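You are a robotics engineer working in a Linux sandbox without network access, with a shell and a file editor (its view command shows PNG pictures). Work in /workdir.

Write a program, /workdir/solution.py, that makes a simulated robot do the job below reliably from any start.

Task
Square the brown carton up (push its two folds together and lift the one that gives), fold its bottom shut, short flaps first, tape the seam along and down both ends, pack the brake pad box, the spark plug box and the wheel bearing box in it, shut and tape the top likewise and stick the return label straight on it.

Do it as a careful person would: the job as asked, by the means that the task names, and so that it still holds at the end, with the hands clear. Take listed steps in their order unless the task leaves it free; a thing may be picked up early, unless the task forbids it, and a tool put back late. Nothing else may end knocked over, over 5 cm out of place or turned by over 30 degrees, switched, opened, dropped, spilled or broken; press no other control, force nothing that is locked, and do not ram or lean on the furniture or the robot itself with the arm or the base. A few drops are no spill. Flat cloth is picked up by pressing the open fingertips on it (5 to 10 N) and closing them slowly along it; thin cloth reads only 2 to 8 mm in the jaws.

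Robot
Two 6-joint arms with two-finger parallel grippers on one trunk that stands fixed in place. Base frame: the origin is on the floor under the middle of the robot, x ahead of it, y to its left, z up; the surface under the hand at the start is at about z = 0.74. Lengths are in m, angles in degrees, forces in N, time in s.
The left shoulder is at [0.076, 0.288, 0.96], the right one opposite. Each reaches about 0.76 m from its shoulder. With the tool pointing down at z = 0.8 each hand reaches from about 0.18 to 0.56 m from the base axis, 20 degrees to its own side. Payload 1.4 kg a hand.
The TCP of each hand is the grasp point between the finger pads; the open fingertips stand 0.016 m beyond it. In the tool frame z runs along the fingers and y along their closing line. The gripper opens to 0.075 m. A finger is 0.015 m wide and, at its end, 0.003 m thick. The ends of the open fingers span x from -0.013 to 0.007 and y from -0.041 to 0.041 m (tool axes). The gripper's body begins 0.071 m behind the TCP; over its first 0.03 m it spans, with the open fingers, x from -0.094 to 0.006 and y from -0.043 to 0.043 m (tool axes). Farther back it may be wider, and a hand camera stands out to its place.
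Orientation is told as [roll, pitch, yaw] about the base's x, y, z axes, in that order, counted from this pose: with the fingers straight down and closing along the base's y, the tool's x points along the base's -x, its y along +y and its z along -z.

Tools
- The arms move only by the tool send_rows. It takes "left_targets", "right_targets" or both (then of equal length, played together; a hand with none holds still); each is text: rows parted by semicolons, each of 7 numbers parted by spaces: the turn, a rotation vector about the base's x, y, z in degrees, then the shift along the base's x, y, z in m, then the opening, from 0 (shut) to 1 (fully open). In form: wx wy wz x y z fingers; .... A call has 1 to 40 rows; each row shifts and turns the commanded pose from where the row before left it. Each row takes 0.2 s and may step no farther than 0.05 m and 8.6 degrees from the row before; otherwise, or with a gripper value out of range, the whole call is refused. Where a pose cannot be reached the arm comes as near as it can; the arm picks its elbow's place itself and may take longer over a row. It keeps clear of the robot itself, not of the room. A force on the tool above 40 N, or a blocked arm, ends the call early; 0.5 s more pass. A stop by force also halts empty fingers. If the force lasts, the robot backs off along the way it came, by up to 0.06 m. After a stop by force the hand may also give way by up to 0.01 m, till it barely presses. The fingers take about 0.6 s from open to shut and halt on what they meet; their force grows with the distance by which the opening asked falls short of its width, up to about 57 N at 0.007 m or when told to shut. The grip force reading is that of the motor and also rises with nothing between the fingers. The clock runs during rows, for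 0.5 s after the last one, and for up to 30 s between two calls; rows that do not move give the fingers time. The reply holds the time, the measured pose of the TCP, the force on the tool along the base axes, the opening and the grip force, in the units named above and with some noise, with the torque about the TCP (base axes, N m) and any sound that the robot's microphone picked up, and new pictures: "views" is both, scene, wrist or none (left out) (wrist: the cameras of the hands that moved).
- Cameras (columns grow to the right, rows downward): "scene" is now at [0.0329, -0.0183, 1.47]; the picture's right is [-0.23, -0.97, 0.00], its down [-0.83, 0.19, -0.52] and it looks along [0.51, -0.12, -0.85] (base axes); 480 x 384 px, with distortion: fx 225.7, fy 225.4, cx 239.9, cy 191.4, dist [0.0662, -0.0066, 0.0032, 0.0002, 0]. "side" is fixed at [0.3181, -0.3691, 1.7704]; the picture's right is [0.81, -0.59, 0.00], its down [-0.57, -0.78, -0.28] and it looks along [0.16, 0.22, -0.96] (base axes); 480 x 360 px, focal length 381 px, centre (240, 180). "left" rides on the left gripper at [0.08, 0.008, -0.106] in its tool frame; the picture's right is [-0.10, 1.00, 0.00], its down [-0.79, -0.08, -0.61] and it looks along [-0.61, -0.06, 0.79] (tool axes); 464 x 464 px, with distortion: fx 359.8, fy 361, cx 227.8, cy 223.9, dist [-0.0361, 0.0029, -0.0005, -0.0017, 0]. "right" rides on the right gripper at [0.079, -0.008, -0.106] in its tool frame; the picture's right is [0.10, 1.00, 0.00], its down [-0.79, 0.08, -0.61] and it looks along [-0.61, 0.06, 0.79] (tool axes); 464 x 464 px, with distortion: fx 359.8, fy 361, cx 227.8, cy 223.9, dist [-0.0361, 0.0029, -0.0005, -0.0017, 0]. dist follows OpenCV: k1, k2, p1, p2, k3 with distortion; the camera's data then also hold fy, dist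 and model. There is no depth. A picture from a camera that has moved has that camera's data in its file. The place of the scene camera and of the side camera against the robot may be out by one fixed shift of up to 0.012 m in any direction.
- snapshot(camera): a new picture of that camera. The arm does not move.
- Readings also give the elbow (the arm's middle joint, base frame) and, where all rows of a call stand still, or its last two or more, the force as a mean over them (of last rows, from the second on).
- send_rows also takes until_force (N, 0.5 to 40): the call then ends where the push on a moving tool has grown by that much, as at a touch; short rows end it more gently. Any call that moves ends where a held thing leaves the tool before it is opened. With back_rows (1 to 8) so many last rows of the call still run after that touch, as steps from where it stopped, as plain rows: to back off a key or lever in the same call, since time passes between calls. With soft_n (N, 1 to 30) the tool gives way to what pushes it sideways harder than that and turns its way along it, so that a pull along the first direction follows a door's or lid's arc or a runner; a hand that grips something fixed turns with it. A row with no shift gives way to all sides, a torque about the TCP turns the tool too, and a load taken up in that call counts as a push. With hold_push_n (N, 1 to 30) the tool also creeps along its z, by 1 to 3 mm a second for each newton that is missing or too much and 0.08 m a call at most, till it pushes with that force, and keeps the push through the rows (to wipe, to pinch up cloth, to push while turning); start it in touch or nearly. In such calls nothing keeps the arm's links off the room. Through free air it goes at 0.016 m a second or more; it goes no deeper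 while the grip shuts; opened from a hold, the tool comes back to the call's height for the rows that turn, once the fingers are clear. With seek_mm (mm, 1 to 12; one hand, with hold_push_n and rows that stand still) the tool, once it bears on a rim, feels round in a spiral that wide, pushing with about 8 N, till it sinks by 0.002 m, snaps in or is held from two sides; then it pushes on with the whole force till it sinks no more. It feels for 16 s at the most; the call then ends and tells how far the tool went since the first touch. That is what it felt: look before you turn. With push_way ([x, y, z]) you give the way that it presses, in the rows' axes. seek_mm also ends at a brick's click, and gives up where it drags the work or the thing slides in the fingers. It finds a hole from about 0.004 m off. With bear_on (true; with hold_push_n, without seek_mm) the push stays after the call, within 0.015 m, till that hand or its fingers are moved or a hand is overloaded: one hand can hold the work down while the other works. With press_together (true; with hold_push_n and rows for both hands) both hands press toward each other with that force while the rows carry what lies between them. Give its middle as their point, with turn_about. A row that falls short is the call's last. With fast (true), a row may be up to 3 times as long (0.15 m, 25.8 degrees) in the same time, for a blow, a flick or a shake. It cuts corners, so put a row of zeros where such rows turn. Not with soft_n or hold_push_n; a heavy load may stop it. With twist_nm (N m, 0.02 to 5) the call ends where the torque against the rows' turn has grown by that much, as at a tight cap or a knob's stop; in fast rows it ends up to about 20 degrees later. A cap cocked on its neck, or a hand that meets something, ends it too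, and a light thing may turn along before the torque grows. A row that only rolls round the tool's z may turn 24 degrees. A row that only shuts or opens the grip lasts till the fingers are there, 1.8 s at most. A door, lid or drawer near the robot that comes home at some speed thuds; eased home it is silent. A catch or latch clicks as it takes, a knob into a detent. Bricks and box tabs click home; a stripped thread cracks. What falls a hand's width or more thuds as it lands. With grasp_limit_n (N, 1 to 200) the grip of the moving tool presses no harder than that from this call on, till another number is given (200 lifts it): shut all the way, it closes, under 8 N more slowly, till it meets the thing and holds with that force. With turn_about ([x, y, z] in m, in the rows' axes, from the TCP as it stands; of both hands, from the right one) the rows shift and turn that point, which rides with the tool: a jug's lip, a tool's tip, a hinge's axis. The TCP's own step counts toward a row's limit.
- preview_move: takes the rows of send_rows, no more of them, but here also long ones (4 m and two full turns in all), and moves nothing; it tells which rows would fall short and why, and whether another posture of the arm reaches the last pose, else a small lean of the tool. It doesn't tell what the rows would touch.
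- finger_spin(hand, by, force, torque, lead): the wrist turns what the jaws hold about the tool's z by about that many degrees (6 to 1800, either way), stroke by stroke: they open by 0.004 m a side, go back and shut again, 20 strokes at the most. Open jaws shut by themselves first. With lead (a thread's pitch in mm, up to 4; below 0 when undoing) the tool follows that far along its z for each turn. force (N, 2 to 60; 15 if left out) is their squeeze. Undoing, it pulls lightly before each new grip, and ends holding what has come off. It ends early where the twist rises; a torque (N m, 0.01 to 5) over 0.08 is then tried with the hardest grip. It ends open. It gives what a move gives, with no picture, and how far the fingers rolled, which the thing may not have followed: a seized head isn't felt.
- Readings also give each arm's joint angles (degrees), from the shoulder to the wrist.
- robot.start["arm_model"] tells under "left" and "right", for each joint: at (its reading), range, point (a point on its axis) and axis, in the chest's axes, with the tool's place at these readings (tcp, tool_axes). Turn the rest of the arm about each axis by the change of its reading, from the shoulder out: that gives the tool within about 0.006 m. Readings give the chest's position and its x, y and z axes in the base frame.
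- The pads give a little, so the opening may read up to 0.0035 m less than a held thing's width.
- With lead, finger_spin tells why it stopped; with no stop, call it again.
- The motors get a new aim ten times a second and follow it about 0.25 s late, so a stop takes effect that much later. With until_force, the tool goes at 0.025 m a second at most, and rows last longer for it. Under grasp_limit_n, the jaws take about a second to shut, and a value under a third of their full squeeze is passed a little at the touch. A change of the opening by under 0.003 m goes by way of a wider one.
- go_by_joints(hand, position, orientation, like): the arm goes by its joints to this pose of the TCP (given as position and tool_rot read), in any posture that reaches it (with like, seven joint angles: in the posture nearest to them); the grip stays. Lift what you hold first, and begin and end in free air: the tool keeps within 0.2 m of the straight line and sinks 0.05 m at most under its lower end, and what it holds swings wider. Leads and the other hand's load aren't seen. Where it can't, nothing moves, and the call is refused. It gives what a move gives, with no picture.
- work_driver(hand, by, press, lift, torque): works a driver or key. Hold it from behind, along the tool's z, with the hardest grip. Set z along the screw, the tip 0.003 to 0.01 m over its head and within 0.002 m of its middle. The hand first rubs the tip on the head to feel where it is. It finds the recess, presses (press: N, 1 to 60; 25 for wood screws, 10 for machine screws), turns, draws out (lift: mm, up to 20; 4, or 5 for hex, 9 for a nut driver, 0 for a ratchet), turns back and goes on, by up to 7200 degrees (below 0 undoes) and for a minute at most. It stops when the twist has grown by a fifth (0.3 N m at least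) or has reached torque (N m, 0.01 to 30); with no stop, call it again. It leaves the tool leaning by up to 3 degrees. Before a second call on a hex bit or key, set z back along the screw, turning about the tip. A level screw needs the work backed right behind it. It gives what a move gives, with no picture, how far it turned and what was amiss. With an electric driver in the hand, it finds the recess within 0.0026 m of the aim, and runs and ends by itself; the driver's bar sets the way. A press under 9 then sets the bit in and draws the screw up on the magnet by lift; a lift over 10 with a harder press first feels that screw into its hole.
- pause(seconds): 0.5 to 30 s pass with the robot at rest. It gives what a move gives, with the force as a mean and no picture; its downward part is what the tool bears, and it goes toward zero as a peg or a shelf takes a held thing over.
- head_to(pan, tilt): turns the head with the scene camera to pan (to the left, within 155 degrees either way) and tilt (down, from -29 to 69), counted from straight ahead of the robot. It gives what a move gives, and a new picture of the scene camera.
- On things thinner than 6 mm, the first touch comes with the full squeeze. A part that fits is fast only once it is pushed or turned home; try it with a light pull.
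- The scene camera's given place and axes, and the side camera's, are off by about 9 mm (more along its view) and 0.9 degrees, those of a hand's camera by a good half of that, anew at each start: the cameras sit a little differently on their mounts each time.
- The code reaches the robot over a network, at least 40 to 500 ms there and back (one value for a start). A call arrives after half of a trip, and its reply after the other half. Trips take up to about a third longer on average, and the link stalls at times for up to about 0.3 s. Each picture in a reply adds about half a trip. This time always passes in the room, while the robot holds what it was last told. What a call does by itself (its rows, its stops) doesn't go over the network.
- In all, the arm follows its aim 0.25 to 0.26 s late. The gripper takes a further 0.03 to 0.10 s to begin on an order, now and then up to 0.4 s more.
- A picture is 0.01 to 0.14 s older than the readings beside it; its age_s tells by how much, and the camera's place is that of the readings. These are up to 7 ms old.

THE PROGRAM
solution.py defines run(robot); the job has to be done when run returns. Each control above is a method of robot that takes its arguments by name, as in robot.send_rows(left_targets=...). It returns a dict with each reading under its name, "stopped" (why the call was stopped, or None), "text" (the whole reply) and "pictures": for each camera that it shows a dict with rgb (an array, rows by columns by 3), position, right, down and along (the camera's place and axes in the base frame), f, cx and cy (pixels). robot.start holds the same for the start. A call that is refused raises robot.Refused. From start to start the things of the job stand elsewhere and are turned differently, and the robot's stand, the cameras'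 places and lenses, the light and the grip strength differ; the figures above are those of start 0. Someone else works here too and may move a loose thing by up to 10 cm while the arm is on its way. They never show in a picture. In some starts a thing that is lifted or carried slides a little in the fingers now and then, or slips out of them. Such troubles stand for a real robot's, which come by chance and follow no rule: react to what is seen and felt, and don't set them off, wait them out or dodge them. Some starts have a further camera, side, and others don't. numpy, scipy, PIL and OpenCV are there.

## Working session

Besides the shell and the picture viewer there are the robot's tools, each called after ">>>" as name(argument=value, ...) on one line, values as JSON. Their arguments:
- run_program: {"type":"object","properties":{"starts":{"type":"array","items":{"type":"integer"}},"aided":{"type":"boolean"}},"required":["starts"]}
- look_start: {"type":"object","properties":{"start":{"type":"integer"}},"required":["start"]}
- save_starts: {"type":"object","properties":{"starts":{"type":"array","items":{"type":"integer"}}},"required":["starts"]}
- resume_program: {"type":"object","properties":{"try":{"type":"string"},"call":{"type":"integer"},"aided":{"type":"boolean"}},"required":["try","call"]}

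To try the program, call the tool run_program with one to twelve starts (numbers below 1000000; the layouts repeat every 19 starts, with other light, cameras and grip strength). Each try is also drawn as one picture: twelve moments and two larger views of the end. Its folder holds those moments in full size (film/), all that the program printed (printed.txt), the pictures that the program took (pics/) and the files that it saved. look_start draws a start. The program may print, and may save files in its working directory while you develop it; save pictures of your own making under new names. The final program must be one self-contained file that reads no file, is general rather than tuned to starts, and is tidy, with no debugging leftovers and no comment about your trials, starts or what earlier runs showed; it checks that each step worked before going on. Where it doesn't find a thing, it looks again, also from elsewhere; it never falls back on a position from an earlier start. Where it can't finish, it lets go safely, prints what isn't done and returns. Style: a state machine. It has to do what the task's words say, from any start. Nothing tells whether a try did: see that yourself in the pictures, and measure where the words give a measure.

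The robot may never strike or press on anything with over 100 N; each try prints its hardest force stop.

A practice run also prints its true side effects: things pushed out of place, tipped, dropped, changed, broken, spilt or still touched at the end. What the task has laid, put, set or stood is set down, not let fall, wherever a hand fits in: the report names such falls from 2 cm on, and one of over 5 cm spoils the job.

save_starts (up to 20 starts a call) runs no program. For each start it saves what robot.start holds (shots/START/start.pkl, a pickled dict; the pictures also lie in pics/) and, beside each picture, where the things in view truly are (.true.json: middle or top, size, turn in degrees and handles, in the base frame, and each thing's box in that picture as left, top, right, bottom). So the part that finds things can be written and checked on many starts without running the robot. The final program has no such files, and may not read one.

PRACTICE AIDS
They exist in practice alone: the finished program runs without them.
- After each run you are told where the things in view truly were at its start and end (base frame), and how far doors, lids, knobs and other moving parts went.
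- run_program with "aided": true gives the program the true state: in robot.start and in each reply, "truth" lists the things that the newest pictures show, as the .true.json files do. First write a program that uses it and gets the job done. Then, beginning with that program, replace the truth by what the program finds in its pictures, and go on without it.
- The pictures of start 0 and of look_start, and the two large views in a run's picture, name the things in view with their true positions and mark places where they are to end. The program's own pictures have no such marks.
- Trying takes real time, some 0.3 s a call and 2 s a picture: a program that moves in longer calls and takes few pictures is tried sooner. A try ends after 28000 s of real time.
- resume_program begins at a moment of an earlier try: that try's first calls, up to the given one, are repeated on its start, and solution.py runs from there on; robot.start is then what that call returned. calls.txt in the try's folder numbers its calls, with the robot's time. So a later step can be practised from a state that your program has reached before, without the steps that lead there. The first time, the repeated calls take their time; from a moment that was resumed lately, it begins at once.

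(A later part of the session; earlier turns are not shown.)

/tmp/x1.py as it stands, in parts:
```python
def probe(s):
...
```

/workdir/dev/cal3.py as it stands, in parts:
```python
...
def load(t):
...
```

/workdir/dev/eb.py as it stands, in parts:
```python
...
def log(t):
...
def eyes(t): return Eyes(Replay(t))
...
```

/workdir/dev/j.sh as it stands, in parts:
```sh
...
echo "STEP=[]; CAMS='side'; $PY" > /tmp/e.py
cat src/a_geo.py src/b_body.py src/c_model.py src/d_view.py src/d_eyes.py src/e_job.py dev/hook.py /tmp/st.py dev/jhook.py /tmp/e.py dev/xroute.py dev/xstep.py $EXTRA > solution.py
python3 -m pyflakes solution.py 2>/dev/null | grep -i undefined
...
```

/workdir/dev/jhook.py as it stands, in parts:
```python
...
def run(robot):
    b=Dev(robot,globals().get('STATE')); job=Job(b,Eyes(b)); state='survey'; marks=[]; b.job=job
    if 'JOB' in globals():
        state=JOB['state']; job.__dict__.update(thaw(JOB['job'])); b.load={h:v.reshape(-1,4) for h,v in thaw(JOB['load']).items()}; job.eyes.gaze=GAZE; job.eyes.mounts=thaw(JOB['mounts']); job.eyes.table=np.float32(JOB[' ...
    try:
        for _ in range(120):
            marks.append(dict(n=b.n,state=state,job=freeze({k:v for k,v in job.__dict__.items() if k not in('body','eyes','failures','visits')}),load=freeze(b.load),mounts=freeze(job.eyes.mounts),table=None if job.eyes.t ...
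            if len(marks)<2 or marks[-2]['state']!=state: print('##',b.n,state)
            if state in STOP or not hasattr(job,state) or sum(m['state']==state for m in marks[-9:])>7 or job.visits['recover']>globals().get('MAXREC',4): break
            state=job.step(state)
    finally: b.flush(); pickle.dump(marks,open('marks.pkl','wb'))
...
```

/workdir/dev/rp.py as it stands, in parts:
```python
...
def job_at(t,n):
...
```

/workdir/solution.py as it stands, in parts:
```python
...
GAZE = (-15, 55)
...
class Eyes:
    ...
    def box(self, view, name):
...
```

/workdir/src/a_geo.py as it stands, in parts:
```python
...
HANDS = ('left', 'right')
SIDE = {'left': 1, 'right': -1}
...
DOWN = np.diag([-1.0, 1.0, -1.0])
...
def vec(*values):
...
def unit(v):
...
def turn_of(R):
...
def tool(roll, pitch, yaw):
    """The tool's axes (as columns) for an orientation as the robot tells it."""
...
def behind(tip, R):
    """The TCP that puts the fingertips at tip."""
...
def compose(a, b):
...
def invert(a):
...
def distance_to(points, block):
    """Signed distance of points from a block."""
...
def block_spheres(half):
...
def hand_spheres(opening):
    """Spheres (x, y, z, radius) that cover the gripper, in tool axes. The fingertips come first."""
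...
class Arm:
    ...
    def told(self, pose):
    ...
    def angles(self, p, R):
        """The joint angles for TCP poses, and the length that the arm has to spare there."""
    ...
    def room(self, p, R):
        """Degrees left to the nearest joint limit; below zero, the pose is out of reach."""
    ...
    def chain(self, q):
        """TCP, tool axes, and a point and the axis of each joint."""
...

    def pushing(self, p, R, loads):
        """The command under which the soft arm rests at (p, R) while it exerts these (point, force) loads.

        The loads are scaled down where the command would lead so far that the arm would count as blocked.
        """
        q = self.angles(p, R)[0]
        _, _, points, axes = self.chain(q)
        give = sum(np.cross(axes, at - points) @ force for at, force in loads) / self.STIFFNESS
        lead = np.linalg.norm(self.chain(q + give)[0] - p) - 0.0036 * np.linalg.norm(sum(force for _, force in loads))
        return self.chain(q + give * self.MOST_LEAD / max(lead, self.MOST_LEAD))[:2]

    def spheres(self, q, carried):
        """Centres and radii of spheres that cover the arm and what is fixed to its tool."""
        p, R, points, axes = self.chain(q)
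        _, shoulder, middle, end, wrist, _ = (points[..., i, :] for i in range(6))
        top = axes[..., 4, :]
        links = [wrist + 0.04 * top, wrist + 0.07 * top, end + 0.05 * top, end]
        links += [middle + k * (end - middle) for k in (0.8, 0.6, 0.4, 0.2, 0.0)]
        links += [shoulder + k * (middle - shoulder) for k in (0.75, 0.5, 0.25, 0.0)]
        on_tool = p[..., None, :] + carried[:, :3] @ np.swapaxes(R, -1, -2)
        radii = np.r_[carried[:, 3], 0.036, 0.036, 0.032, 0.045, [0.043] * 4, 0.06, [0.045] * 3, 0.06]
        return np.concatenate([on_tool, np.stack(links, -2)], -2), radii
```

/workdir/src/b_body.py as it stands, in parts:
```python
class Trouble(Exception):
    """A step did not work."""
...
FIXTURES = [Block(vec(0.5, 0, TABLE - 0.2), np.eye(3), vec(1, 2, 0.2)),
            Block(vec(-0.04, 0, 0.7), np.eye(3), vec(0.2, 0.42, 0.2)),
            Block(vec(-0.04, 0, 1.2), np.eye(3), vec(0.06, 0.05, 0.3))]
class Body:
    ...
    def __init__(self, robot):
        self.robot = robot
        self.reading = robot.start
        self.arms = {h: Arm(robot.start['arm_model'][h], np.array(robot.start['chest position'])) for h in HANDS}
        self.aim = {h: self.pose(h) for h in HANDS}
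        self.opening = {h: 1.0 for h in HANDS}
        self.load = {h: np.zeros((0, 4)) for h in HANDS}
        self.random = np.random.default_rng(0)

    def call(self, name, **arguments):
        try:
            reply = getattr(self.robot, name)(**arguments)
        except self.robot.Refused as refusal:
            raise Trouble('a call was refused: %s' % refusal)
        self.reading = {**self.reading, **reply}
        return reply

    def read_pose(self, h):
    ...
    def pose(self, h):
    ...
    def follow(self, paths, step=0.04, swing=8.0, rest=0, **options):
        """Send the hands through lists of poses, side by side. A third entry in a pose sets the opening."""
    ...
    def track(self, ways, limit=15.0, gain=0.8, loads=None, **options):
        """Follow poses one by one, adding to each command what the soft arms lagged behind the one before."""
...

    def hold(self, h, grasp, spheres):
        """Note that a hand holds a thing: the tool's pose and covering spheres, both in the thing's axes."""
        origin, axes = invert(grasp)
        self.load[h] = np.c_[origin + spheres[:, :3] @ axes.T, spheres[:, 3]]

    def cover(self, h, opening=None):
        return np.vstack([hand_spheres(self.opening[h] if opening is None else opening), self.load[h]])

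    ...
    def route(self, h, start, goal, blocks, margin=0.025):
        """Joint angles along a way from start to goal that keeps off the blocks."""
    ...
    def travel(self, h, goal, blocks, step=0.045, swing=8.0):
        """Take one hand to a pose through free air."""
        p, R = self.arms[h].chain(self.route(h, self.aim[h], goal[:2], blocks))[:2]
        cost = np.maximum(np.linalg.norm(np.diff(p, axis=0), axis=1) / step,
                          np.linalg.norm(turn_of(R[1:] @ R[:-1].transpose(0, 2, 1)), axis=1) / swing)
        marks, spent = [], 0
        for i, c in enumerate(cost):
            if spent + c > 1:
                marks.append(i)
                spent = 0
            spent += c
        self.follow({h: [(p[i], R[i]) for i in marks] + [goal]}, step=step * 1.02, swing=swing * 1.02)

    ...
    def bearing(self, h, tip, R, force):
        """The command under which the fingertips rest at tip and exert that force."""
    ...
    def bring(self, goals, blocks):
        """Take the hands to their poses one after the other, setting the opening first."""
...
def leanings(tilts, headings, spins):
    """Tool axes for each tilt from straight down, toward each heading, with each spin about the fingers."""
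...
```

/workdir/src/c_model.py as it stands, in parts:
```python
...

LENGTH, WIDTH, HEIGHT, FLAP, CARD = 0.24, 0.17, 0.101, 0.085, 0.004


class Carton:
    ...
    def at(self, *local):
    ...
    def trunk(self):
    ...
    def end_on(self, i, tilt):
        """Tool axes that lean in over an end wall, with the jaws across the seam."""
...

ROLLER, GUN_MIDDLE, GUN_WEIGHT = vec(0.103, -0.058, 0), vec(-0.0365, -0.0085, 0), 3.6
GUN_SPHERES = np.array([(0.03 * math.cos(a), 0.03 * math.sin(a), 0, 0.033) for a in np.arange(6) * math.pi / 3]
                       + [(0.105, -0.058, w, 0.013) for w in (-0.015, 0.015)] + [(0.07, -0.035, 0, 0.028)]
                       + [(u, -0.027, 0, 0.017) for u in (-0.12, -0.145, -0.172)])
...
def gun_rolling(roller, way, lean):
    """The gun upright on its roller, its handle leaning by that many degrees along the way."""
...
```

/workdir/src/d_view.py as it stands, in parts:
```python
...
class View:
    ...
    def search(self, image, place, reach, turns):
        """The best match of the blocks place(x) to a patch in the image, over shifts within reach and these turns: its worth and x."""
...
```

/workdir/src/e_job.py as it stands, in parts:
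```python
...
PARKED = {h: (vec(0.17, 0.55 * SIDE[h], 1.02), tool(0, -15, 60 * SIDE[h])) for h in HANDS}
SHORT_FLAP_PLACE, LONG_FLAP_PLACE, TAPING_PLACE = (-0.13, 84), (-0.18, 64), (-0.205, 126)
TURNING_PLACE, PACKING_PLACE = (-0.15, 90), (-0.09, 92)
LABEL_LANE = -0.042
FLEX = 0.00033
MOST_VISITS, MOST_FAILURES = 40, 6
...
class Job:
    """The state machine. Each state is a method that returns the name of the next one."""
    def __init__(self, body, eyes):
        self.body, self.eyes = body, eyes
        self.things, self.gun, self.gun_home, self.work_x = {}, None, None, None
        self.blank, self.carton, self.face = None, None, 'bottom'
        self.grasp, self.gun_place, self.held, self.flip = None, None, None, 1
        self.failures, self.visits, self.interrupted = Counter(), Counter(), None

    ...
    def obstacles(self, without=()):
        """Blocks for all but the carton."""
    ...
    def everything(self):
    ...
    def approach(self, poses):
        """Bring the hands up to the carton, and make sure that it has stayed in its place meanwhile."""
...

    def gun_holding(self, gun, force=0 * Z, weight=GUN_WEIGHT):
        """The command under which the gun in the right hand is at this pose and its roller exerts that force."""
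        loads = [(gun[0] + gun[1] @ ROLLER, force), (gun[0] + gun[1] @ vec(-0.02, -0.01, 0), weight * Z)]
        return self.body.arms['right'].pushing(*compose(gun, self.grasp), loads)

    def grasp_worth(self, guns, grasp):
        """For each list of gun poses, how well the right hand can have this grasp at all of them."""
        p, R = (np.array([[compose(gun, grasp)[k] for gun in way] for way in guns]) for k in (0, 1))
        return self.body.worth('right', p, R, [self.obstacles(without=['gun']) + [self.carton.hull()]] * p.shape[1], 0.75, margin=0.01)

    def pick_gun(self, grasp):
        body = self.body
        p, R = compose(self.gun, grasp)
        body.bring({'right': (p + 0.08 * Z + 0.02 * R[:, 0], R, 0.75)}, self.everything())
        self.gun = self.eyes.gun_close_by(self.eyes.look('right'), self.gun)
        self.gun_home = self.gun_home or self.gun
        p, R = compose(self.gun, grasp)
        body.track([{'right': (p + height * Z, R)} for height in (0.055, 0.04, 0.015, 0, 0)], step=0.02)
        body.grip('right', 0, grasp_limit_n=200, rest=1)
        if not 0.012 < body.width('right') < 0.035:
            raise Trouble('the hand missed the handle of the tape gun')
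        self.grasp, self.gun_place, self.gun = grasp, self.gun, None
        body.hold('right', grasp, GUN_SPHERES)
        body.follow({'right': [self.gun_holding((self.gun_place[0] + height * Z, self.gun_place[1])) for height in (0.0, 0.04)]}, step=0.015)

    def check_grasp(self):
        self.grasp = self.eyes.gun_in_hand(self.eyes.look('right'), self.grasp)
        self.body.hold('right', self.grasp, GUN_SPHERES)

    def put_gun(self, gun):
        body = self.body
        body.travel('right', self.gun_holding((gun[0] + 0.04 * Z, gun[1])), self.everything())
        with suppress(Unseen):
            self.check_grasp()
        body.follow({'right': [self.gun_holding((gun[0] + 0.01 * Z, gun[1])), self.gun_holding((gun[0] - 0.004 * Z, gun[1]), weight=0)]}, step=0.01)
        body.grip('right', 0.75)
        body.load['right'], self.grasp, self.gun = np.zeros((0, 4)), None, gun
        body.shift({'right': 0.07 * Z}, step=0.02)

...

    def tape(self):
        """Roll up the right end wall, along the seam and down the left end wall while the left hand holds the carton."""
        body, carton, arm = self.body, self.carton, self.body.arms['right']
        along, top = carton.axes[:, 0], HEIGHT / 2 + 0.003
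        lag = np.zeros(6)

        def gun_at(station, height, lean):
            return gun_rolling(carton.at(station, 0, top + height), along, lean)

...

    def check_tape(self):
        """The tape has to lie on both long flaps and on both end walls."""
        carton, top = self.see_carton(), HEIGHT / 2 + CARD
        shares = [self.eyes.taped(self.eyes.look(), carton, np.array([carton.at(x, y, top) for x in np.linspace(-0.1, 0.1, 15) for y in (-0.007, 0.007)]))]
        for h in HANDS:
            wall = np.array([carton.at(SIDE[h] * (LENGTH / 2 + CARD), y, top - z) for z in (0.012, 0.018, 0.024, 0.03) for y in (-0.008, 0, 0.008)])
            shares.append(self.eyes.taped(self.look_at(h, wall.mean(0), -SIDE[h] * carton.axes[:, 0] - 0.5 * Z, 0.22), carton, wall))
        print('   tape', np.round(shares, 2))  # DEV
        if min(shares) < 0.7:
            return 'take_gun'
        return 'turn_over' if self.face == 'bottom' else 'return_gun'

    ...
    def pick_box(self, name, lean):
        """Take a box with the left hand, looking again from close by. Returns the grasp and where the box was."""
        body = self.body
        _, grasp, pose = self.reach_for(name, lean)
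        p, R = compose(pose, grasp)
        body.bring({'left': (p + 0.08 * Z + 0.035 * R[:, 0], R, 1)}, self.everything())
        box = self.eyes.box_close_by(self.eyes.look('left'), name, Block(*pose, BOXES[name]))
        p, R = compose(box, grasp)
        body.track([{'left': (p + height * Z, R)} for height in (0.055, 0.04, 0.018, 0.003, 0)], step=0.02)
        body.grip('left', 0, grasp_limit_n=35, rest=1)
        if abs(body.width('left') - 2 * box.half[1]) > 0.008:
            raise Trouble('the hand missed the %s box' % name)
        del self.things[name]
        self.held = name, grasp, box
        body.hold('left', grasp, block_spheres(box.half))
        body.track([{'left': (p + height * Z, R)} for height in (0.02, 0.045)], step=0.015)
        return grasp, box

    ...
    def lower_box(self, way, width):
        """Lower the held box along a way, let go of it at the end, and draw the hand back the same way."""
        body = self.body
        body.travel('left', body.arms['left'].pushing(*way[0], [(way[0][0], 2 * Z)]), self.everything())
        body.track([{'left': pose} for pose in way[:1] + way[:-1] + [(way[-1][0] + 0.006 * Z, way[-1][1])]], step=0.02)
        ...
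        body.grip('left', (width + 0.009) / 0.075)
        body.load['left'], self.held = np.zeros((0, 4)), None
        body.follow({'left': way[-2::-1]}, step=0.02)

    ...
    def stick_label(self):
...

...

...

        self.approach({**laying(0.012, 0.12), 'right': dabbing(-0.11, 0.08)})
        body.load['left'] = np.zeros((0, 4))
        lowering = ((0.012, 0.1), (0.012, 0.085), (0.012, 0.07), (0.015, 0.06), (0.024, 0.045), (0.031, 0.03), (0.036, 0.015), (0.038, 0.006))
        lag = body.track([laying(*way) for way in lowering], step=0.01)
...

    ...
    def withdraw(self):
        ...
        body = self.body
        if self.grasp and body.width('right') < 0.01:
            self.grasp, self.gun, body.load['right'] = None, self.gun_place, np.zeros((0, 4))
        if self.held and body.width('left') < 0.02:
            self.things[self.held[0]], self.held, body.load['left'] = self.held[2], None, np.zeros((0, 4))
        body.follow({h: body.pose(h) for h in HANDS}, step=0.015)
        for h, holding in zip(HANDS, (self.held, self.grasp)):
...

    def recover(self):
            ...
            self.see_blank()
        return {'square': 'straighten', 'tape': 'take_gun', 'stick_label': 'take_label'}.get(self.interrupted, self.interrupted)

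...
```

View /workdir/v/a.png

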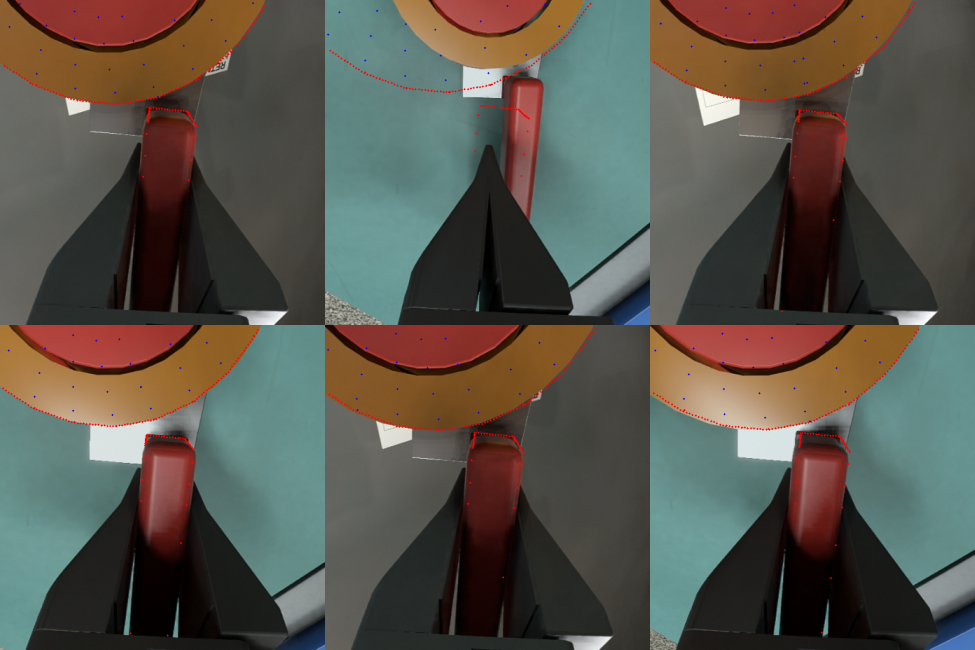

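```bash
cd /workdir; cp -r src /tmp/src_088; python3 - <<'E'
import re
p='src/a_geo.py'; s=open(p).read()
a=s.index('    def pushing(self, p, R, loads):'); b=s.index('    def spheres(self, q, carried):')
s=s[:a]+'''    def yielding(self, p, R, loads):
        """The commanded angles under which the soft arm rests at (p, R) while it exerts these (point, force) loads.

        Where the command would lead so far that the arm would count as blocked, only a share of the loads is exerted.
        """
        q = self.angles(p, R)[0]
        _, _, points, axes = self.chain(q)
        give = sum(np.cross(axes, at[..., None, :] - points) @ force for at, force in loads) / self.STIFFNESS
        lead = np.linalg.norm(self.chain(q + give)[0] - p, axis=-1) - 0.0036 * np.linalg.norm(sum(force for _, force in loads))
        share = self.MOST_LEAD / np.maximum(lead, self.MOST_LEAD)
        return q + give * share[..., None], share

    def pushing(self, p, R, loads):
        return self.chain(self.yielding(p, R, loads)[0])[:2]

'''+s[b:]
open(p,'w').write(s)

p='src/b_body.py'; s=open(p).read()
s=s.replace('''        self.load = {h: np.zeros((0, 4)) for h in HANDS}
''','''        self.load = {h: np.zeros((0, 4)) for h in HANDS}
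        self.weight = {h: 0.0 for h in HANDS}
        self.sounds = Counter()
''')
s=s.replace('''        self.reading = {**self.reading, **reply}
''','''        self.reading = {**self.reading, **reply}
        self.sounds.update(re.findall(r'\\w+', ' '.join(re.findall(r'heard:(.*)', reply['text']))))
''')
a=s.index('    def hold(self, h, grasp, spheres):'); b=s.index('    def cover(self')
s=s[:a]+'''    def hold(self, h, grasp, spheres, weight):
        """Note that a hand holds a thing: the tool's pose and covering spheres, both in the thing's axes."""
        origin, axes = invert(grasp)
        self.load[h], self.weight[h] = np.c_[origin + spheres[:, :3] @ axes.T, spheres[:, 3]], weight

    def forget_load(self, h):
        self.load[h], self.weight[h] = np.zeros((0, 4)), 0.0

    def upheld(self, h, pose, loads=()):
        """The command under which a hand rests at a pose while it bears what it holds and exerts these loads."""
        if not self.weight[h]:
            return pose
        p, R = pose[:2]
        return self.arms[h].pushing(p, R, [(p + R @ self.load[h][:, :3].mean(0), self.weight[h] * Z), *loads]) + tuple(pose[2:])

'''+s[b:]
s=s.replace("self.route(h, self.aim[h], goal[:2], blocks))[:2]","self.route(h, self.pose(h) if self.weight[h] else self.aim[h], goal[:2], blocks))[:2]")
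s=s.replace("self.follow({h: [(p[i], R[i]) for i in marks] + [goal]}, step=step * 1.02, swing=swing * 1.02)","self.follow({h: [self.upheld(h, pose) for pose in [(p[i], R[i]) for i in marks] + [goal]]}, step=step * 1.08, swing=swing * 1.06)")
open(p,'w').write(s)

p='src/e_job.py'; s=open(p).read()
a=s.index('    def gun_holding(self'); b=s.index('    def grasp_worth(self')
s=s[:a]+'''    def gun_holding(self, gun, force=0 * Z):
        """The command under which the gun in the right hand is at this pose and its roller exerts that force."""
        return self.body.upheld('right', compose(gun, self.grasp), [(gun[0] + gun[1] @ ROLLER, force)])

'''+s[b:]
s=s.replace("body.hold('right', grasp, GUN_SPHERES)","body.hold('right', grasp, GUN_SPHERES, GUN_WEIGHT)").replace("self.body.hold('right', self.grasp, GUN_SPHERES)","self.body.hold('right', self.grasp, GUN_SPHERES, GUN_WEIGHT)")
s=s.replace("body.travel('right', self.gun_holding((gun[0] + 0.04 * Z, gun[1])), self.everything())","body.travel('right', compose((gun[0] + 0.04 * Z, gun[1]), self.grasp), self.everything())")
s=s.replace("self.gun_holding((gun[0] - 0.004 * Z, gun[1]), weight=0)]","compose((gun[0] - 0.004 * Z, gun[1]), self.grasp)]")
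s=s.replace("        body.load['right'], self.grasp, self.gun = np.zeros((0, 4)), None, gun\n","        body.forget_load('right')\n        self.grasp, self.gun = None, gun\n")
s=s.replace("body.hold('left', grasp, block_spheres(box.half))","body.hold('left', grasp, block_spheres(box.half), BOX_WEIGHT)")
s=s.replace("body.travel('left', body.arms['left'].pushing(*way[0], [(way[0][0], 2 * Z)]), self.everything())","body.travel('left', way[0], self.everything())")
s=s.replace("        body.load['left'], self.held = np.zeros((0, 4)), None\n","        body.forget_load('left')\n        self.held = None\n")
s=s.replace("        body.load['left'] = np.zeros((0, 4))\n","        body.forget_load('left')\n")
s=s.replace("            self.grasp, self.gun, body.load['right'] = None, self.gun_place, np.zeros((0, 4))\n","            self.grasp, self.gun = None, self.gun_place\n            body.forget_load('right')\n")
s=s.replace("            self.things[self.held[0]], self.held, body.load['left'] = self.held[2], None, np.zeros((0, 4))\n","            self.things[self.held[0]], self.held = self.held[2], None\n            body.forget_load('left')\n")
a=s.index('    def tape(self):'); b=s.index('    def check_tape(self):')
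s=s[:a]+'''    def gun_at(self, station, height, lean, carton=None):
        """The gun with its roller over that station of the seam, at a height above the flaps."""
        carton = carton or self.carton
        return gun_rolling(carton.at(station, 0, TOP + height), carton.axes[:, 0], lean)

    def roll(self, station, height, lean, force=0 * Z, times=1):
        """Move the roller toward a place, learning what the arm lags behind. Returns its station and height."""
        body, arm, gun = self.body, self.body.arms['right'], self.gun_at(station, height, lean)
        for _ in range(times):
            body.follow({'right': arm.chain(arm.angles(*self.gun_holding(gun, force))[0] + self.lag)[:2]}, step=0.012, swing=4)
            held = compose(body.pose('right'), invert(self.grasp))
            roller = held[0] + held[1] @ ROLLER
            miss = gun[0] + gun[1] @ ROLLER - roller
            give = unit(force) * (miss @ unit(force)) if force.any() else 0
            error = arm.angles(*compose((gun[0] - give, gun[1]), self.grasp))[0] - arm.angles(*body.pose('right'))[0]
            self.lag = self.lag + 0.6 * error * min(1, 0.012 / np.linalg.norm(miss - give + 1e-9))
            if np.linalg.norm(miss - give) < 0.005:
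                break
        return (self.carton.axes.T @ (roller - self.carton.at(0, 0, TOP)))[[0, 2]]

    def press_on_wall(self, station, height, lean):
        """Press the roller on an end wall ever harder, till the tape is heard to come off the roll. Returns the force."""
        inward, rips = -np.sign(station) * self.carton.axes[:, 0], self.body.sounds['rip']
        for force in (2, 3.5, 5, 6, 7, 8):
            if abs(self.roll(station, height, lean, force * inward)[0]) < abs(station) - 0.022:
                raise Trouble('the carton gives way to the roller')
            if force >= 5 and self.body.sounds['rip'] > rips:
                break
        return (force + 1) * inward

    def tape(self):
        """Roll up the right end wall and along half the seam, while the left hand holds both long flaps down."""
        body, carton = self.body, self.carton

        def on_seam(height, force, opening=0.5, back=0.0):
            return (*body.bearing('left', carton.at(0.08 + back, 0, TOP + height), carton.end_on(0, 43), -force * Z), opening)

        self.approach({'right': compose(self.gun_at(-0.175, -0.045, -20), self.grasp), 'left': on_seam(0.08, 0, 1)})
        body.follow({'left': [on_seam(0.045, 4, 1), on_seam(0.02, 9, 1), on_seam(0.005, 13, 0.8), on_seam(0, 15)]}, step=0.012)
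        carton.flaps, self.lag = [90] * 4, np.zeros(6)
        self.check_grasp()
        self.roll(-0.165, -0.045, -20, times=5)
        self.roll(-0.15, -0.045, -20, times=2)
        push = self.press_on_wall(-0.136, -0.045, -20)
        for height in (-0.036, -0.027, -0.018):
            self.roll(-0.136, height, -20, push)
        self.roll(-0.138, -0.01, -18, 0.3 * push)
        for way in ((-0.142, 0.008, -10), (-0.137, 0.018, 0), (-0.127, 0.022, 8), (-0.112, 0.02, 15)):
            self.roll(*way)
        self.check_grasp()
        for station in np.arange(-0.105, -0.02, 0.018):
            self.roll(station, ROLLER_RADIUS, 16, -7 * Z)
        body.follow({'left': on_seam(0.03, 0, back=0.04)}, step=0.02)
        return 'tape_end'

    def pin(self, carton, grasp):
        """How the left hand best pins the carton down beside the seam while the gun passes: worth, fingertips and tool axes."""
        body, arm = self.body, self.body.arms['left']
        R = np.tile(leanings(range(20, 71, 10), range(-150, -59, 15), (0, 45, -45, 90, -90)), (3, 1, 1))
        tips = np.repeat([carton.at(station, -0.06, TOP) for station in (0.02, 0.06, 0.095)], len(R) // 3, 0)
        p = behind(tips, R)
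        q, share = arm.yielding(p, R, [(tips, -PINNING * Z)])
        worth = np.minimum(share, 2 * body.worth('left', p[:, None], R[:, None], [self.obstacles() + [carton.trunk()]], 0, margin=0.01))
        for way in ((0.03, 0.01, 32), (0.1, 0.01, 48), (0.148, 0, 62), (0.136, -0.052, 62)):
            other = compose(self.gun_at(*way, carton), grasp)
            gaps = [body.gaps('left', angles, [], 0, other)[0] for angles in (arm.angles(p, R)[0], q)]
            worth = np.min([worth, gaps[0][:, 14:].min(1) / 0.015, gaps[0][:, 38:].min(1) / 0.045, gaps[1][:, 38:].min(1) / 0.045], axis=0)
        k = np.argmax(worth - 0.5 * np.abs((tips - carton.centre) @ carton.axes[:, 0] - 0.06))
        print('   pin', worth[k].round(2), share[k].round(2), (carton.axes.T @ (tips[k] - carton.centre)).round(2), Rotation.from_matrix(R[k] @ DOWN).as_euler('ZYZ', degrees=True).round())  # DEV
        return worth[k], tips[k], R[k]

    def tape_end(self):
        """Roll on along the seam and down the left end wall, and tip the gun there till it cuts the tape."""
        body = self.body
        _, tip, R = self.pin(self.carton, self.grasp)
        body.bring({'left': (behind(tip + 0.03 * Z, R), R, 0)}, self.everything())
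        body.track([{'left': (behind(tip + 0.015 * Z, R), R)}] * 2, step=0.015)
        body.follow({'left': [body.bearing('left', tip, R, -force * Z) for force in (6, 14, PINNING)]}, step=0.015)
        self.check_grasp()
        for station, lean in ((-0.012, 22), (0.01, 28), (0.035, 32), (0.06, 36), (0.08, 42), (0.095, 46), (0.106, 50)):
            rise = self.roll(station, ROLLER_RADIUS, lean, -7 * Z)[1] - ROLLER_RADIUS
        for station, height, lean in ((0.12, 0.014, 54), (0.135, 0.014, 58), (0.147, 0.004, 62)):
            self.roll(station, rise + height, lean)
        self.check_grasp()
        self.roll(0.147, rise - 0.018, 62, times=6)
        push = self.press_on_wall(0.136, rise - 0.018, 62)
        for height in (-0.027, -0.036, -0.045, -0.052):
            self.roll(0.136, rise + height, 62, push)
        for lean, share in ((52, 1), (43, 0.8), (34, 0.6)):
            self.roll(0.136, rise - 0.052, lean, share * push)
        for way in ((0.15, -0.052, 30), (0.175, -0.052, 26), (0.2, -0.04, 22)):
            self.roll(*way)
        body.follow({'left': (behind(tip + 0.05 * Z, R), R)}, step=0.02)
        body.bring({'left': PARKED['left']}, self.everything())
        self.put_gun(self.gun_place)
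        return 'check_tape'

'''+s[b:]
s=s.replace("self.grasp, self.gun_place, self.held, self.flip = None, None, None, 1","self.grasp, self.gun_place, self.held, self.flip, self.lag = None, None, None, 1, np.zeros(6)")
s=s.replace("(-0.205, 126)","(-0.16, 136)").replace("FLEX = 0.00033","FLEX, PINNING, BOX_WEIGHT = 0.00033, 22.0, 2.0")
s=s.replace("'tape': 'take_gun',","'tape': 'take_gun', 'tape_end': 'check_tape',")
open(p,'w').write(s)
p='src/c_model.py'; s=open(p).read()
s=s.replace("0.24, 0.17, 0.101, 0.085, 0.004\n","0.24, 0.17, 0.101, 0.085, 0.004\nTOP = HEIGHT / 2 + 0.003\n").replace("ROLLER, GUN_MIDDLE, GUN_WEIGHT = vec(0.103, -0.058, 0), vec(-0.0365, -0.0085, 0), 3.6","ROLLER, ROLLER_RADIUS, GUN_MIDDLE, GUN_WEIGHT = vec(0.103, -0.058, 0), 0.01, vec(-0.0365, -0.0085, 0), 3.6")
open(p,'w').write(s)
p='dev/jhook.py'; s=open(p).read()
s=s.replace("job.eyes.gaze=GAZE;","b.weight={h:(3.6 if h=='right' else 2.0)*(len(b.load[h])>3) for h in HANDS}; job.eyes.gaze=GAZE;")
open(p,'w').write(s)
E
cat >> dev/jhook.py <<'E'

_roll=Job.roll
def roll(s,*a,**k):
    r=_roll(s,*a,**k)
    if globals().get('ROLLS'):
        g=compose(s.body.pose('right'),invert(s.grasp)); K=s.carton; b=s.body; I=lambda v:' '.join('%d'%round(x) for x in v)
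        print(b.n,I(1e3*K.axes.T@(g[0]+g[1]@ROLLER-K.at(0,0,TOP))),'a%.0f'%math.degrees(math.atan2(-g[1][:,0]@K.axes[:,0],-g[1][2,0])),'F',I((K.axes.T@b.force('right'))[[0,2]]),'L',I(K.axes.T@b.force('left')))
    return r
Job.roll=roll
E
sed -i "s/print('   >>',s.n,r\['text'\].split('heard')\[1\].split('\\\\n')\[0\])/print('>%d%s'%(s.n,r['text'].split('heard:')[1].split('\\\\n')[0]),end=' ')/" dev/hook.py; grep -n heard dev/hook.py
PY="ROLLS=1; MAXREC=0" dev/j.sh 085 175 "turn_over"; grep -c . solution.py
```

```text
18:        if 'heard' in r.get('text',''): print('>%d%s'%(s.n,r['text'].split('heard:')[1].split('\n')[0]),end=' ')
1864
```

>>> resume_program(try="085_start14", call=175, aided=true)

```text
start 14: the program ran to its end; ended at 421 s after 11 calls; force stops 0; side effects: none; picture: runs/089_start14/film.png
truly, at the start (base frame, m): brown carton middle [0.46, -0.06, 0.742], turned -90.0 degrees; brake pad box middle [0.321, 0.267, 0.757], turned -93.0 degrees; brown carton inside top [0.415, -0.06, 0.828], turned -90.0 degrees; spark plug box middle [0.365, 0.119, 0.753], turned -65.0 degrees; wheel bearing box middle [0.545, 0.323, 0.752], turned 61.0 degrees; return label middle [0.585, 0.19, 0.815], turned -90.0 degrees; brown carton front bottom flap middle [0.366, -0.06, 0.742], turned to 0.0 degrees (shut 90.0, open 0.0); brown carton left bottom flap middle [0.37, -0.025, 0.749], turned to 0.0 degrees (shut 90.0, open 0.0); brown carton back bottom flap middle [0.366, -0.23, 0.752], turned to 0.0 degrees (shut 90.0, open 0.0); brown carton left wall middle [0.46, -0.025, 0.749], turned to 2.0 degrees (shut 90.0, open 0.0); brown carton back wall middle [0.46, -0.23, 0.752], turned to 178.0 degrees (shut 90.0, open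 0.0); brown carton left top flap middle [0.55, -0.025, 0.749], turned to 0.0 degrees (shut 90.0, open 0.0); brown carton front top flap middle [0.554, -0.06, 0.742], turned to 0.0 degrees (shut 90.0, open 0.0); label feeder middle [0.611, 0.19, 0.777], turned -90.0 degrees; brown carton back top flap middle [0.554, -0.23, 0.752], turned to 0.0 degrees (shut 90.0, open 0.0)
truly, at the end (base frame, m): brown carton middle [0.335, -0.215, 0.876], turned -41.0 degrees; brake pad box middle [0.321, 0.267, 0.757], turned -93.0 degrees; brown carton inside top [0.392, -0.15, 0.921], turned -41.0 degrees; spark plug box middle [0.431, 0.181, 0.753], turned -65.0 degrees; wheel bearing box middle [0.545, 0.323, 0.752], turned 61.0 degrees; return label middle [0.585, 0.19, 0.815], turned -90.0 degrees; brown carton right wall middle [0.486, -0.232, 0.876], turned to 88.0 degrees (shut 90.0, open 0.0); brown carton left wall middle [0.303, -0.071, 0.876], turned to 88.0 degrees (shut 90.0, open 0.0); brown carton right bottom flap middle [0.454, -0.202, 0.921], turned to 93.2 degrees (shut 90.0, open 0.0); brown carton left bottom flap middle [0.334, -0.101, 0.921], turned to 93.6 degrees (shut 90.0, open 0.0); brown carton left top flap middle [0.303, -0.071, 0.787], turned to 0.0 degrees (shut 90.0, open 0.0); brown carton right top flap middle [0.486, -0.232, 0.787], turned to 0.0 degrees (shut 90.0, open 0.0); brown carton front bottom flap middle [0.358, -0.189, 0.953], turned to 53.1 degrees (shut 90.0, open 0.0); brown carton back wall middle [0.454, -0.088, 0.876], turned to 92.0 degrees (shut 90.0, open 0.0); brown carton back bottom flap middle [0.434, -0.111, 0.958], turned to 44.6 degrees (shut 90.0, open 0.0); brown carton front top flap middle [0.334, -0.215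, 0.783], turned to -0.7 degrees (shut 90.0, open 0.0)
truly, parts that move: brown carton front bottom flap turns from 90 (shut) to 0 (open) degrees: 0 at the start, 0 to 53.2 on the way, 53.1 at the end; brown carton left bottom flap turns from 90 (shut) to 0 (open) degrees: 0 at the start, 0 to 93.6 on the way, 93.6 at the end; brown carton back bottom flap turns from 90 (shut) to 0 (open) degrees: 0 at the start, 0 to 44.7 on the way, 44.6 at the end; brown carton left wall turns from 90 (shut) to 0 (open) degrees: 2 at the start, 2 to 90.6 on the way, 88 at the end; brown carton back wall turns from 90 (shut) to 0 (open) degrees: 178 at the start, 89.4 to 178 on the way, 92 at the end; brown carton left top flap turns from 90 (shut) to 0 (open) degrees: 0 at the start, 0 to 0 on the way, 0 at the end; brown carton front top flap turns from 90 (shut) to 0 (open) degrees: 0 at the start, -0.7 to 0 on the way, -0.7 at the end; brown carton back top flap turns from 90 (shut) to 0 (open) degrees: 0 at the start, 0 to 1.1 on the way, 1.1 at the end
## 175 take_gun
   clasp 0.8 [(array([-0.91, -0.07, -0.42]), 0.65), (array([ 0.57, -0.77, -0.28]), 0)] [0. 0. 0.]
Trouble in take_gun: a move was cut short: out of reach ['carry:1407', 'follow:2213', 'follow:306'].
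## 184 recover
Trouble in recover: a move was cut short: out of reach ['back_out:430', 'follow:2213', 'follow:306'].
```

```bash
cd /workdir; python3 - <<'E'
exec(open('dev/rp.py').read())
t='089'
J,E=job_at(t,176); B=E.body
for n,e in log(t).items():
    B.reading=e['r']; tx=e['r']['text']
    print(n,e['name'],*[np.degrees(B.arms[h].angles(*B.pose(h))[0]).round() for h in HANDS],B.force('left').round(),B.force('right').round(),[l[:230] for l in tx.split('\n') if 'short' in l])
E
```

```text
176 send_rows [-64.  11. 128. -24.  12.  -5.] [-66.  -2.  84.  84.   2.   6.] [0. 0. 2.] [ 1. -1.  1.] []
177 send_rows [-64.  11. 129. -24.  12.  -5.] [-30.  59.  66.  91.  68. -62.] [ 0. -0.  1.] [-2.  2.  1.] []
178 snapshot [-64.  11. 129. -24.  12.  -5.] [-30.  59.  66.  91.  68. -62.] [ 0. -0.  1.] [-2.  2.  1.] []
179 send_rows [-64.  13. 128. -24.  12.  -5.] [-30.  59.  69.  89.  69. -64.] [-0.  0.  1.] [ 2. -2. -0.] []
180 send_rows [-63.  15. 124. -24.  12.  -5.] [-29.  57.  72.  86.  70. -65.] [-1.  2.  0.] [ 2. -3. -1.] []
181 send_rows [-63.  15. 123. -26.  12.  -5.] [-28.  56.  77.  83.  70. -67.] [-6.  8.  1.] [ 4. -8. -1.] []
182 send_rows [-67.  13. 125. -24.  25.   1.] [-19.  58.  67.  88.  70. -66.] [-5.  3. -1.] [ 4. -3. -1.] []
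183 send_rows [-67.  13. 126. -25.  25.   1.] [-19.  59.  67.  87.  70. -66.] [-5.  4.  2.] [ 5. -5.  0.] []
184 send_rows [-68.  13. 129. -25.  26.   2.] [-19.  63.  58.  94.  70. -63.] [ 1. -1.  1.] [-3.  2.  2.] ["left hand out of reach, approached as far as the arm can: row 6 (row 6: the arm would meet the robot's body; short by 0.01 m and 0.0 degrees)"]
185 send_rows [-68.  13. 129. -25.  26.   2.] [-19.  64.  58.  95.  70. -63.] [ 0. -1. -0.] [-2.  2.  2.] []
186 send_rows [-68.  13. 129. -24.  26.   2.] [-19.  64.  58.  95.  70. -63.] [ 1. -1. -1.] [-2.  2.  0.] ["left hand out of reach, approached as far as the arm can: row 1 (row 1: the arm would meet the robot's body; short by 0.008 m and 0.0 degrees)"]
```

```bash
cd /workdir; cat > /tmp/x.py <<'E'
def exp(s):
    b=s.body; rng=np.random.default_rng(1); out=[]
    for h in HANDS:
        A=b.arms[h]; sd=SIDE[h]
        q=np.radians(np.c_[-sd*rng.uniform(20,100,60000),rng.uniform(-45,50,60000),rng.uniform(90,155,60000),rng.uniform(-65,85,60000),rng.uniform(-75,75,60000),rng.uniform(-110,110,60000)])
        p,R=A.chain(q)[:2]; c,r=A.spheres(q,hand_spheres(0.5)); 
        g=np.min([distance_to(c,bl) for bl in FIXTURES[1:]],axis=0)-r; g[:,-2:]=1
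        ok=(g.min(1)>-0.015)&(g.min(1)<0.06)&((c[...,2]-r).min(1)>0.75)&(A.room(p,R)>6)
        for k in np.nonzero(ok)[0][:170]:
            now=A.told(b.aim[h]); q0=A.angles(*now)[0]; up=q[k].copy(); up[2]-=0.6; up[1]-=0.1
            rows=[]
            for qq in [q0+(up-q0)*f for f in np.linspace(0.1,1,10)]+[up+(q[k]-up)*f for f in (.33,.66,1)]:
                g2=A.chain(qq)[:2]; rows.append(np.r_[turn_of(g2[1]@now[1].T),g2[0]-now[0],0.5]); now=g2
            t=b.robot.preview_move(**{h+'_targets':';'.join(' '.join('%.5f'%v for v in r_) for r_ in rows)})['text']
            out.append((h,q[k],t))
    pickle.dump(out,open('probe.pkl','wb')); print(out[0][2][:400]); print([o[2][:500] for o in out if 'body' in o[2]][:2])
    return 'end'
Job.exp=exp
E
PY="JOB['state']='exp'" EXTRA=/tmp/x.py dev/j.sh 085 175 ""
```

```text
(no output)
```

>>> resume_program(try="085_start14", call=175, aided=true)

```text
start 14: the program ran to its end; ended at 464 s after 340 calls; force stops 0; side effects: none; picture: runs/090_start14/film.png
truly, at the start (base frame, m): brown carton middle [0.46, -0.06, 0.742], turned -90.0 degrees; brake pad box middle [0.321, 0.267, 0.757], turned -93.0 degrees; brown carton inside top [0.415, -0.06, 0.828], turned -90.0 degrees; spark plug box middle [0.365, 0.119, 0.753], turned -65.0 degrees; wheel bearing box middle [0.545, 0.323, 0.752], turned 61.0 degrees; return label middle [0.585, 0.19, 0.815], turned -90.0 degrees; brown carton front bottom flap middle [0.366, -0.06, 0.742], turned to 0.0 degrees (shut 90.0, open 0.0); brown carton left bottom flap middle [0.37, -0.025, 0.749], turned to 0.0 degrees (shut 90.0, open 0.0); brown carton back bottom flap middle [0.366, -0.23, 0.752], turned to 0.0 degrees (shut 90.0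, open 0.0); brown carton left wall middle [0.46, -0.025, 0.749], turned to 2.0 degrees (shut 90.0, open 0.0); brown carton back wall middle [0.46, -0.23, 0.752], turned to 178.0 degrees (shut 90.0, open 0.0); brown carton left top flap middle [0.55, -0.025, 0.749], turned to 0.0 degrees (shut 90.0, open 0.0); brown carton front top flap middle [0.554, -0.06, 0.742], turned to 0.0 degrees (shut 90.0, open 0.0); label feeder middle [0.611, 0.19, 0.777], turned -90.0 degrees; brown carton back top flap middle [0.554, -0.23, 0.752], turned to 0.0 degrees (shut 90.0, open 0.0)
truly, at the end (base frame, m): brown carton middle [0.322, -0.247, 0.876], turned -54.0 degrees; brake pad box middle [0.321, 0.267, 0.757], turned -93.0 degrees; brown carton inside top [0.392, -0.195, 0.921], turned -54.0 degrees; spark plug box middle [0.431, 0.181, 0.753], turned -65.0 degrees; wheel bearing box middle [0.545, 0.323, 0.752], turned 61.0 degrees; return label middle [0.585, 0.19, 0.815], turned -90.0 degrees; brown carton front bottom flap middle [0.35, -0.226, 0.953], turned to 53.2 degrees (shut 90.0, open 0.0); brown carton right bottom flap middle [0.437, -0.258, 0.921], turned to 93.4 degrees (shut 90.0, open 0.0); brown carton front top flap middle [0.321, -0.247, 0.783], turned to -0.7 degrees (shut 90.0, open 0.0); red tape gun middle [0.484, -0.481, 0.769], turned 10.0 degrees; yellow filter element middle [0.02, 0.875, 0.769], turned 0.0 degrees; brown carton right top flap middle [0.463, -0.293, 0.787], turned to 0.0 degrees (shut 90.0, open 0.0)
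truly, parts that move: brown carton front bottom flap turns from 90 (shut) to 0 (open) degrees: 0 at the start, 0 to 53.2 on the way, 53.2 at the end; brown carton left bottom flap turns from 90 (shut) to 0 (open) degrees: 0 at the start, 0 to 0 on the way, 0 at the end; brown carton back bottom flap turns from 90 (shut) to 0 (open) degrees: 0 at the start, 0 to 0 on the way, 0 at the end; brown carton left wall turns from 90 (shut) to 0 (open) degrees: 2 at the start, 2 to 2 on the way, 2 at the end; brown carton back wall turns from 90 (shut) to 0 (open) degrees: 178 at the start, 178 to 178 on the way, 178 at the end; brown carton left top flap turns from 90 (shut) to 0 (open) degrees: 0 at the start, 0 to 0 on the way, 0 at the end; brown carton front top flap turns from 90 (shut) to 0 (open) degrees: 0 at the start, -0.7 to 0 on the way, -0.7 at the end; brown carton back top flap turns from 90 (shut) to 0 (open) degrees: 0 at the start, 0 to 0 on the way, 0 at the end
## 175 exp
left hand would fall short: row 12, 13 (row 12: the arm would meet the robot's body; short by 0.025 m and 5.0 degrees; no clear posture reaches the last pose from here; it does with the tool turned by [-13.0, -1.0, -7.0] degrees about the base axes)
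["left hand would fall short: row 12, 13 (row 12: the arm would meet the robot's body; short by 0.025 m and 5.0 degrees; no clear posture reaches the last pose from here; it does with the tool turned by [-13.0, -1.0, -7.0] degrees about the base axes)", "left hand would fall short: row 13 (row 13: the arm would meet the robot's body; short by 0.01 m and 1.0 degrees; no clear posture reaches the last pose from here; it does with the tool turned by [-9.0, 7.0, -9.0] degrees about the base axes)"]
## 175 end
```

```bash
cd /workdir; cat > /tmp/pb.py <<'E'
exec(open('dev/rp.py').read())
J,E=job_at('085',175); B=E.body
D=pickle.load(open('runs/090_start14/probe.pkl','rb'))
lab=np.array([('body' in t) for h,q,t in D]); print(Counter(re.sub(r'[\d.,\[\]-]+','',t)[:90] for h,q,t in D))
C=[];
for h,q,t in D:
    c,r=B.arms[h].spheres(q,hand_spheres(0.5)); c=c*(1,SIDE[h],1); C.append(c)
C=np.array(C)
for name,bl in (('plate',FIXTURES[1]),('mast',FIXTURES[2])):
    g=distance_to(C,bl)-r; g[:,-2:]=1
    print(name)
    for lo,hi in zip(np.arange(-0.02,0.07,0.01),np.arange(-0.01,0.08,0.01)):
        m=(g.min(1)>=lo)&(g.min(1)<hi); print('  %.2f'%lo,m.sum(),lab[m].sum(),Counter(g[m&lab].argmin(1).tolist()).most_common(4),Counter(g[m&~lab].argmin(1).tolist()).most_common(3))
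print(len(r))
E
python3 /tmp/pb.py
```

```text
Counter({'every row is in reach': 280, "left hand would fall short: row  (row : the arm would meet the robot's body; short by  m a": 12, "left hand would fall short: row   (row : the arm would meet the robot's body; short by  m ": 5, "right hand would fall short: row   (row : the arm would meet the robot's body; short by  m": 5, "left hand would fall short: row    (row : the arm can't take that pose from this posture; ": 3, 'left hand would fall short: row  (row : joint  at its end ( is at the shoulder); short by ': 3, "left hand would fall short: row    (row : the arm would meet the robot's body; short by  m": 3, "right hand would fall short: row     (row : the arm would meet the robot's body; short by ": 3, 'left hand would fall short: row   (row : the arm would meet the other arm; short by  m and': 2, "left hand would fall short: row     (row : the arm would meet the robot's body; short by  ": 2, 'left hand would fall short: row   (row : joint  at its end ( is at the shoulder); short by': 2, 'left hand would fall short: row     (row : the arm would meet the other arm; short by  m a': 2, "right hand would fall short: row  (row : the arm would meet the robot's body; short by  m ": 2, "right hand would fall short: row  (row : the arm can't take that pose from this posture; s": 2, "right hand would fall short: row   (row : the arm can't take that pose from this posture; ": 2, 'right hand would fall short: row   (row : joint  at its end ( is at the shoulder); short b': 2, 'left hand would fall short: row    (row : the arm would meet the other arm; short by  m an': 1, "left hand would fall short: row   (row : the arm can't take that pose from this posture; s": 1, "left hand would fall short: row     (row : the arm can't take that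 pose from this posture;": 1, 'right hand would fall short: row    (row : the arm would meet the other arm; short by  m a': 1, 'right hand would fall short: row  (row : the arm would meet the other arm; short by  m and': 1, "right hand would fall short: row     (row : the arm can't take that pose from this posture": 1, 'right hand would fall short: row  (row : joint  at its end ( is at the shoulder); short by': 1, 'right hand would fall short: row     (row : joint  at its end ( is at the shoulder); short': 1, 'right hand would fall short: row     (row : the arm would meet the other arm; short by  m ': 1, 'right hand would fall short: row   (row : the arm would meet the other arm; short by  m an': 1})
plate
  -0.02 18 6 [(25, 2), (43, 1), (3, 1), (20, 1)] [(43, 4), (25, 2), (2, 2)]
  -0.01 31 9 [(43, 2), (26, 1), (2, 1), (47, 1)] [(43, 10), (1, 2), (2, 1)]
  0.00 30 2 [(32, 1), (43, 1)] [(43, 14), (47, 2), (0, 2)]
  0.01 30 2 [(43, 1), (18, 1)] [(43, 8), (37, 4), (2, 3)]
  0.02 22 0 [] [(43, 5), (3, 4), (47, 3)]
  0.03 30 0 [] [(43, 12), (3, 6), (47, 3)]
  0.04 30 0 [] [(43, 10), (24, 5), (2, 3)]
  0.05 17 0 [] [(43, 9), (37, 2), (47, 2)]
  0.06 6 0 [] [(43, 4), (25, 1), (24, 1)]
mast
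  -0.02 18 3 [(47, 2), (37, 1)] [(43, 4), (47, 3), (37, 2)]
  -0.01 22 4 [(37, 1), (26, 1), (47, 1), (24, 1)] [(43, 3), (20, 2), (26, 2)]
  0.00 26 3 [(26, 1), (45, 1), (3, 1)] [(43, 5), (47, 4), (45, 4)]
  0.01 30 2 [(40, 1), (47, 1)] [(43, 5), (47, 4), (45, 3)]
  0.02 23 3 [(21, 1), (47, 1), (28, 1)] [(43, 3), (47, 3), (20, 2)]
  0.03 28 0 [] [(45, 7), (20, 4), (49, 2)]
  0.04 22 1 [(43, 1)] [(43, 5), (47, 3), (44, 3)]
  0.05 25 2 [(49, 1), (43, 1)] [(47, 5), (45, 3), (43, 3)]
  0.06 6 1 [(48, 1)] [(47, 1), (28, 1), (1, 1)]
57
```

```bash
cd /workdir; cat >> /tmp/pb.py <<'E'
print('---')
g1=distance_to(C,FIXTURES[1])-r; g2=distance_to(C,FIXTURES[2])-r; g1[:,-2:]=1; g2[:,-2:]=1
for k,(h,q,t) in enumerate(D):
    if lab[k] and min(g1[k].min(),g2[k].min())>-0.003:
        m=re.search(r"\(row (\d+).*?short by ([\d.]+) m and ([\d.]+)",t); print(h,np.degrees(q).round(),m.groups(),'plate %.3f %d mast %.3f %d'%(g1[k].min(),g1[k].argmin(),g2[k].min(),g2[k].argmin()),C[k,g1[k].argmin()].round(2),C[k,g2[k].argmin()].round(2))
L=log('089'); q=B.arms['left'].angles(np.array(L[184]['r']['left_position']),tool(*L[184]['r']['left_tool_rot']))[0]
c,r=B.arms['left'].spheres(q,hand_spheres(0.65)); g=distance_to(c,FIXTURES[1])-r; g[-2:]=1; print(g.min(),g.argmin(),c[g.argmin()])
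E
python3 /tmp/pb.py | sed -n '/^---/,$p'
```

```text
---
left [-83.  -3.  98. -15. -41. -56.] ('10', '0.092', '16.0') plate 0.147 54 mast 0.007 26 [0.06 0.29 1.09] [ 0.01 -0.07  1.22]
left [-60.   4. 134.  52.  58.  11.] ('13', '0.024', '4.0') plate 0.005 32 mast 0.115 47 [0.18 0.19 0.89] [0.16 0.12 1.04]
left [-95. -24. 136.  65.  65.  36.] ('13', '0.058', '11.0') plate 0.014 43 mast 0.001 45 [0.07 0.25 0.94] [0.04 0.08 1.03]
left [-85.  -4. 115. -42.  11.  94.] ('10', '0.038', '9.0') plate 0.147 54 mast 0.011 40 [0.06 0.29 1.09] [ 0.03 -0.07  1.18]
left [-67.  -9. 120. -56. -58. 109.] ('11', '0.079', '13.0') plate 0.145 54 mast 0.001 3 [0.06 0.3  1.09] [ 0.03 -0.05  1.24]
left [-65. -11. 102. -48.   5.  85.] ('10', '0.053', '14.0') plate 0.144 54 mast 0.041 43 [0.06 0.31 1.09] [ 0.08 -0.04  1.31]
left [-78.  30. 110. -15.  64. -11.] ('13', '0.025', '4.0') plate 0.001 43 mast 0.050 49 [0.18 0.02 0.85] [0.11 0.06 1.07]
left [-68. -11. 108. -59.  11.  68.] ('10', '0.026', '7.0') plate 0.144 54 mast 0.051 43 [0.06 0.31 1.09] [ 0.09 -0.06  1.28]
left [-85. -11.  91. -19.  52.  47.] ('10', '0.022', '7.0') plate 0.145 54 mast 0.024 47 [0.06 0.3  1.09] [0.08 0.08 1.26]
right [ 40. -45. 140.  62. -27. -25.] ('12', '0.008', '1.0') plate 0.019 18 mast 0.177 47 [0.18 0.22 0.92] [0.13 0.25 1.12]
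right [ 87.   2.  95. -54. -44. -68.] ('10', '0.048', '17.0') plate 0.147 54 mast 0.011 47 [0.06 0.28 1.09] [0.08 0.02 1.19]
right [ 57.  44.  97. -22.  17. -56.] ('13', '0.005', '1.0') plate -0.002 43 mast 0.109 52 [ 0.18 -0.11  0.84] [0.17 0.13 1.15]
right [ 89.   5.  91. -20.   5. 107.] ('10', '0.066', '10.0') plate 0.147 54 mast -0.000 47 [0.06 0.27 1.09] [0.06 0.01 1.2 ]
0.004803254140074143 43 [0.1858 0.0487 0.8467]
```

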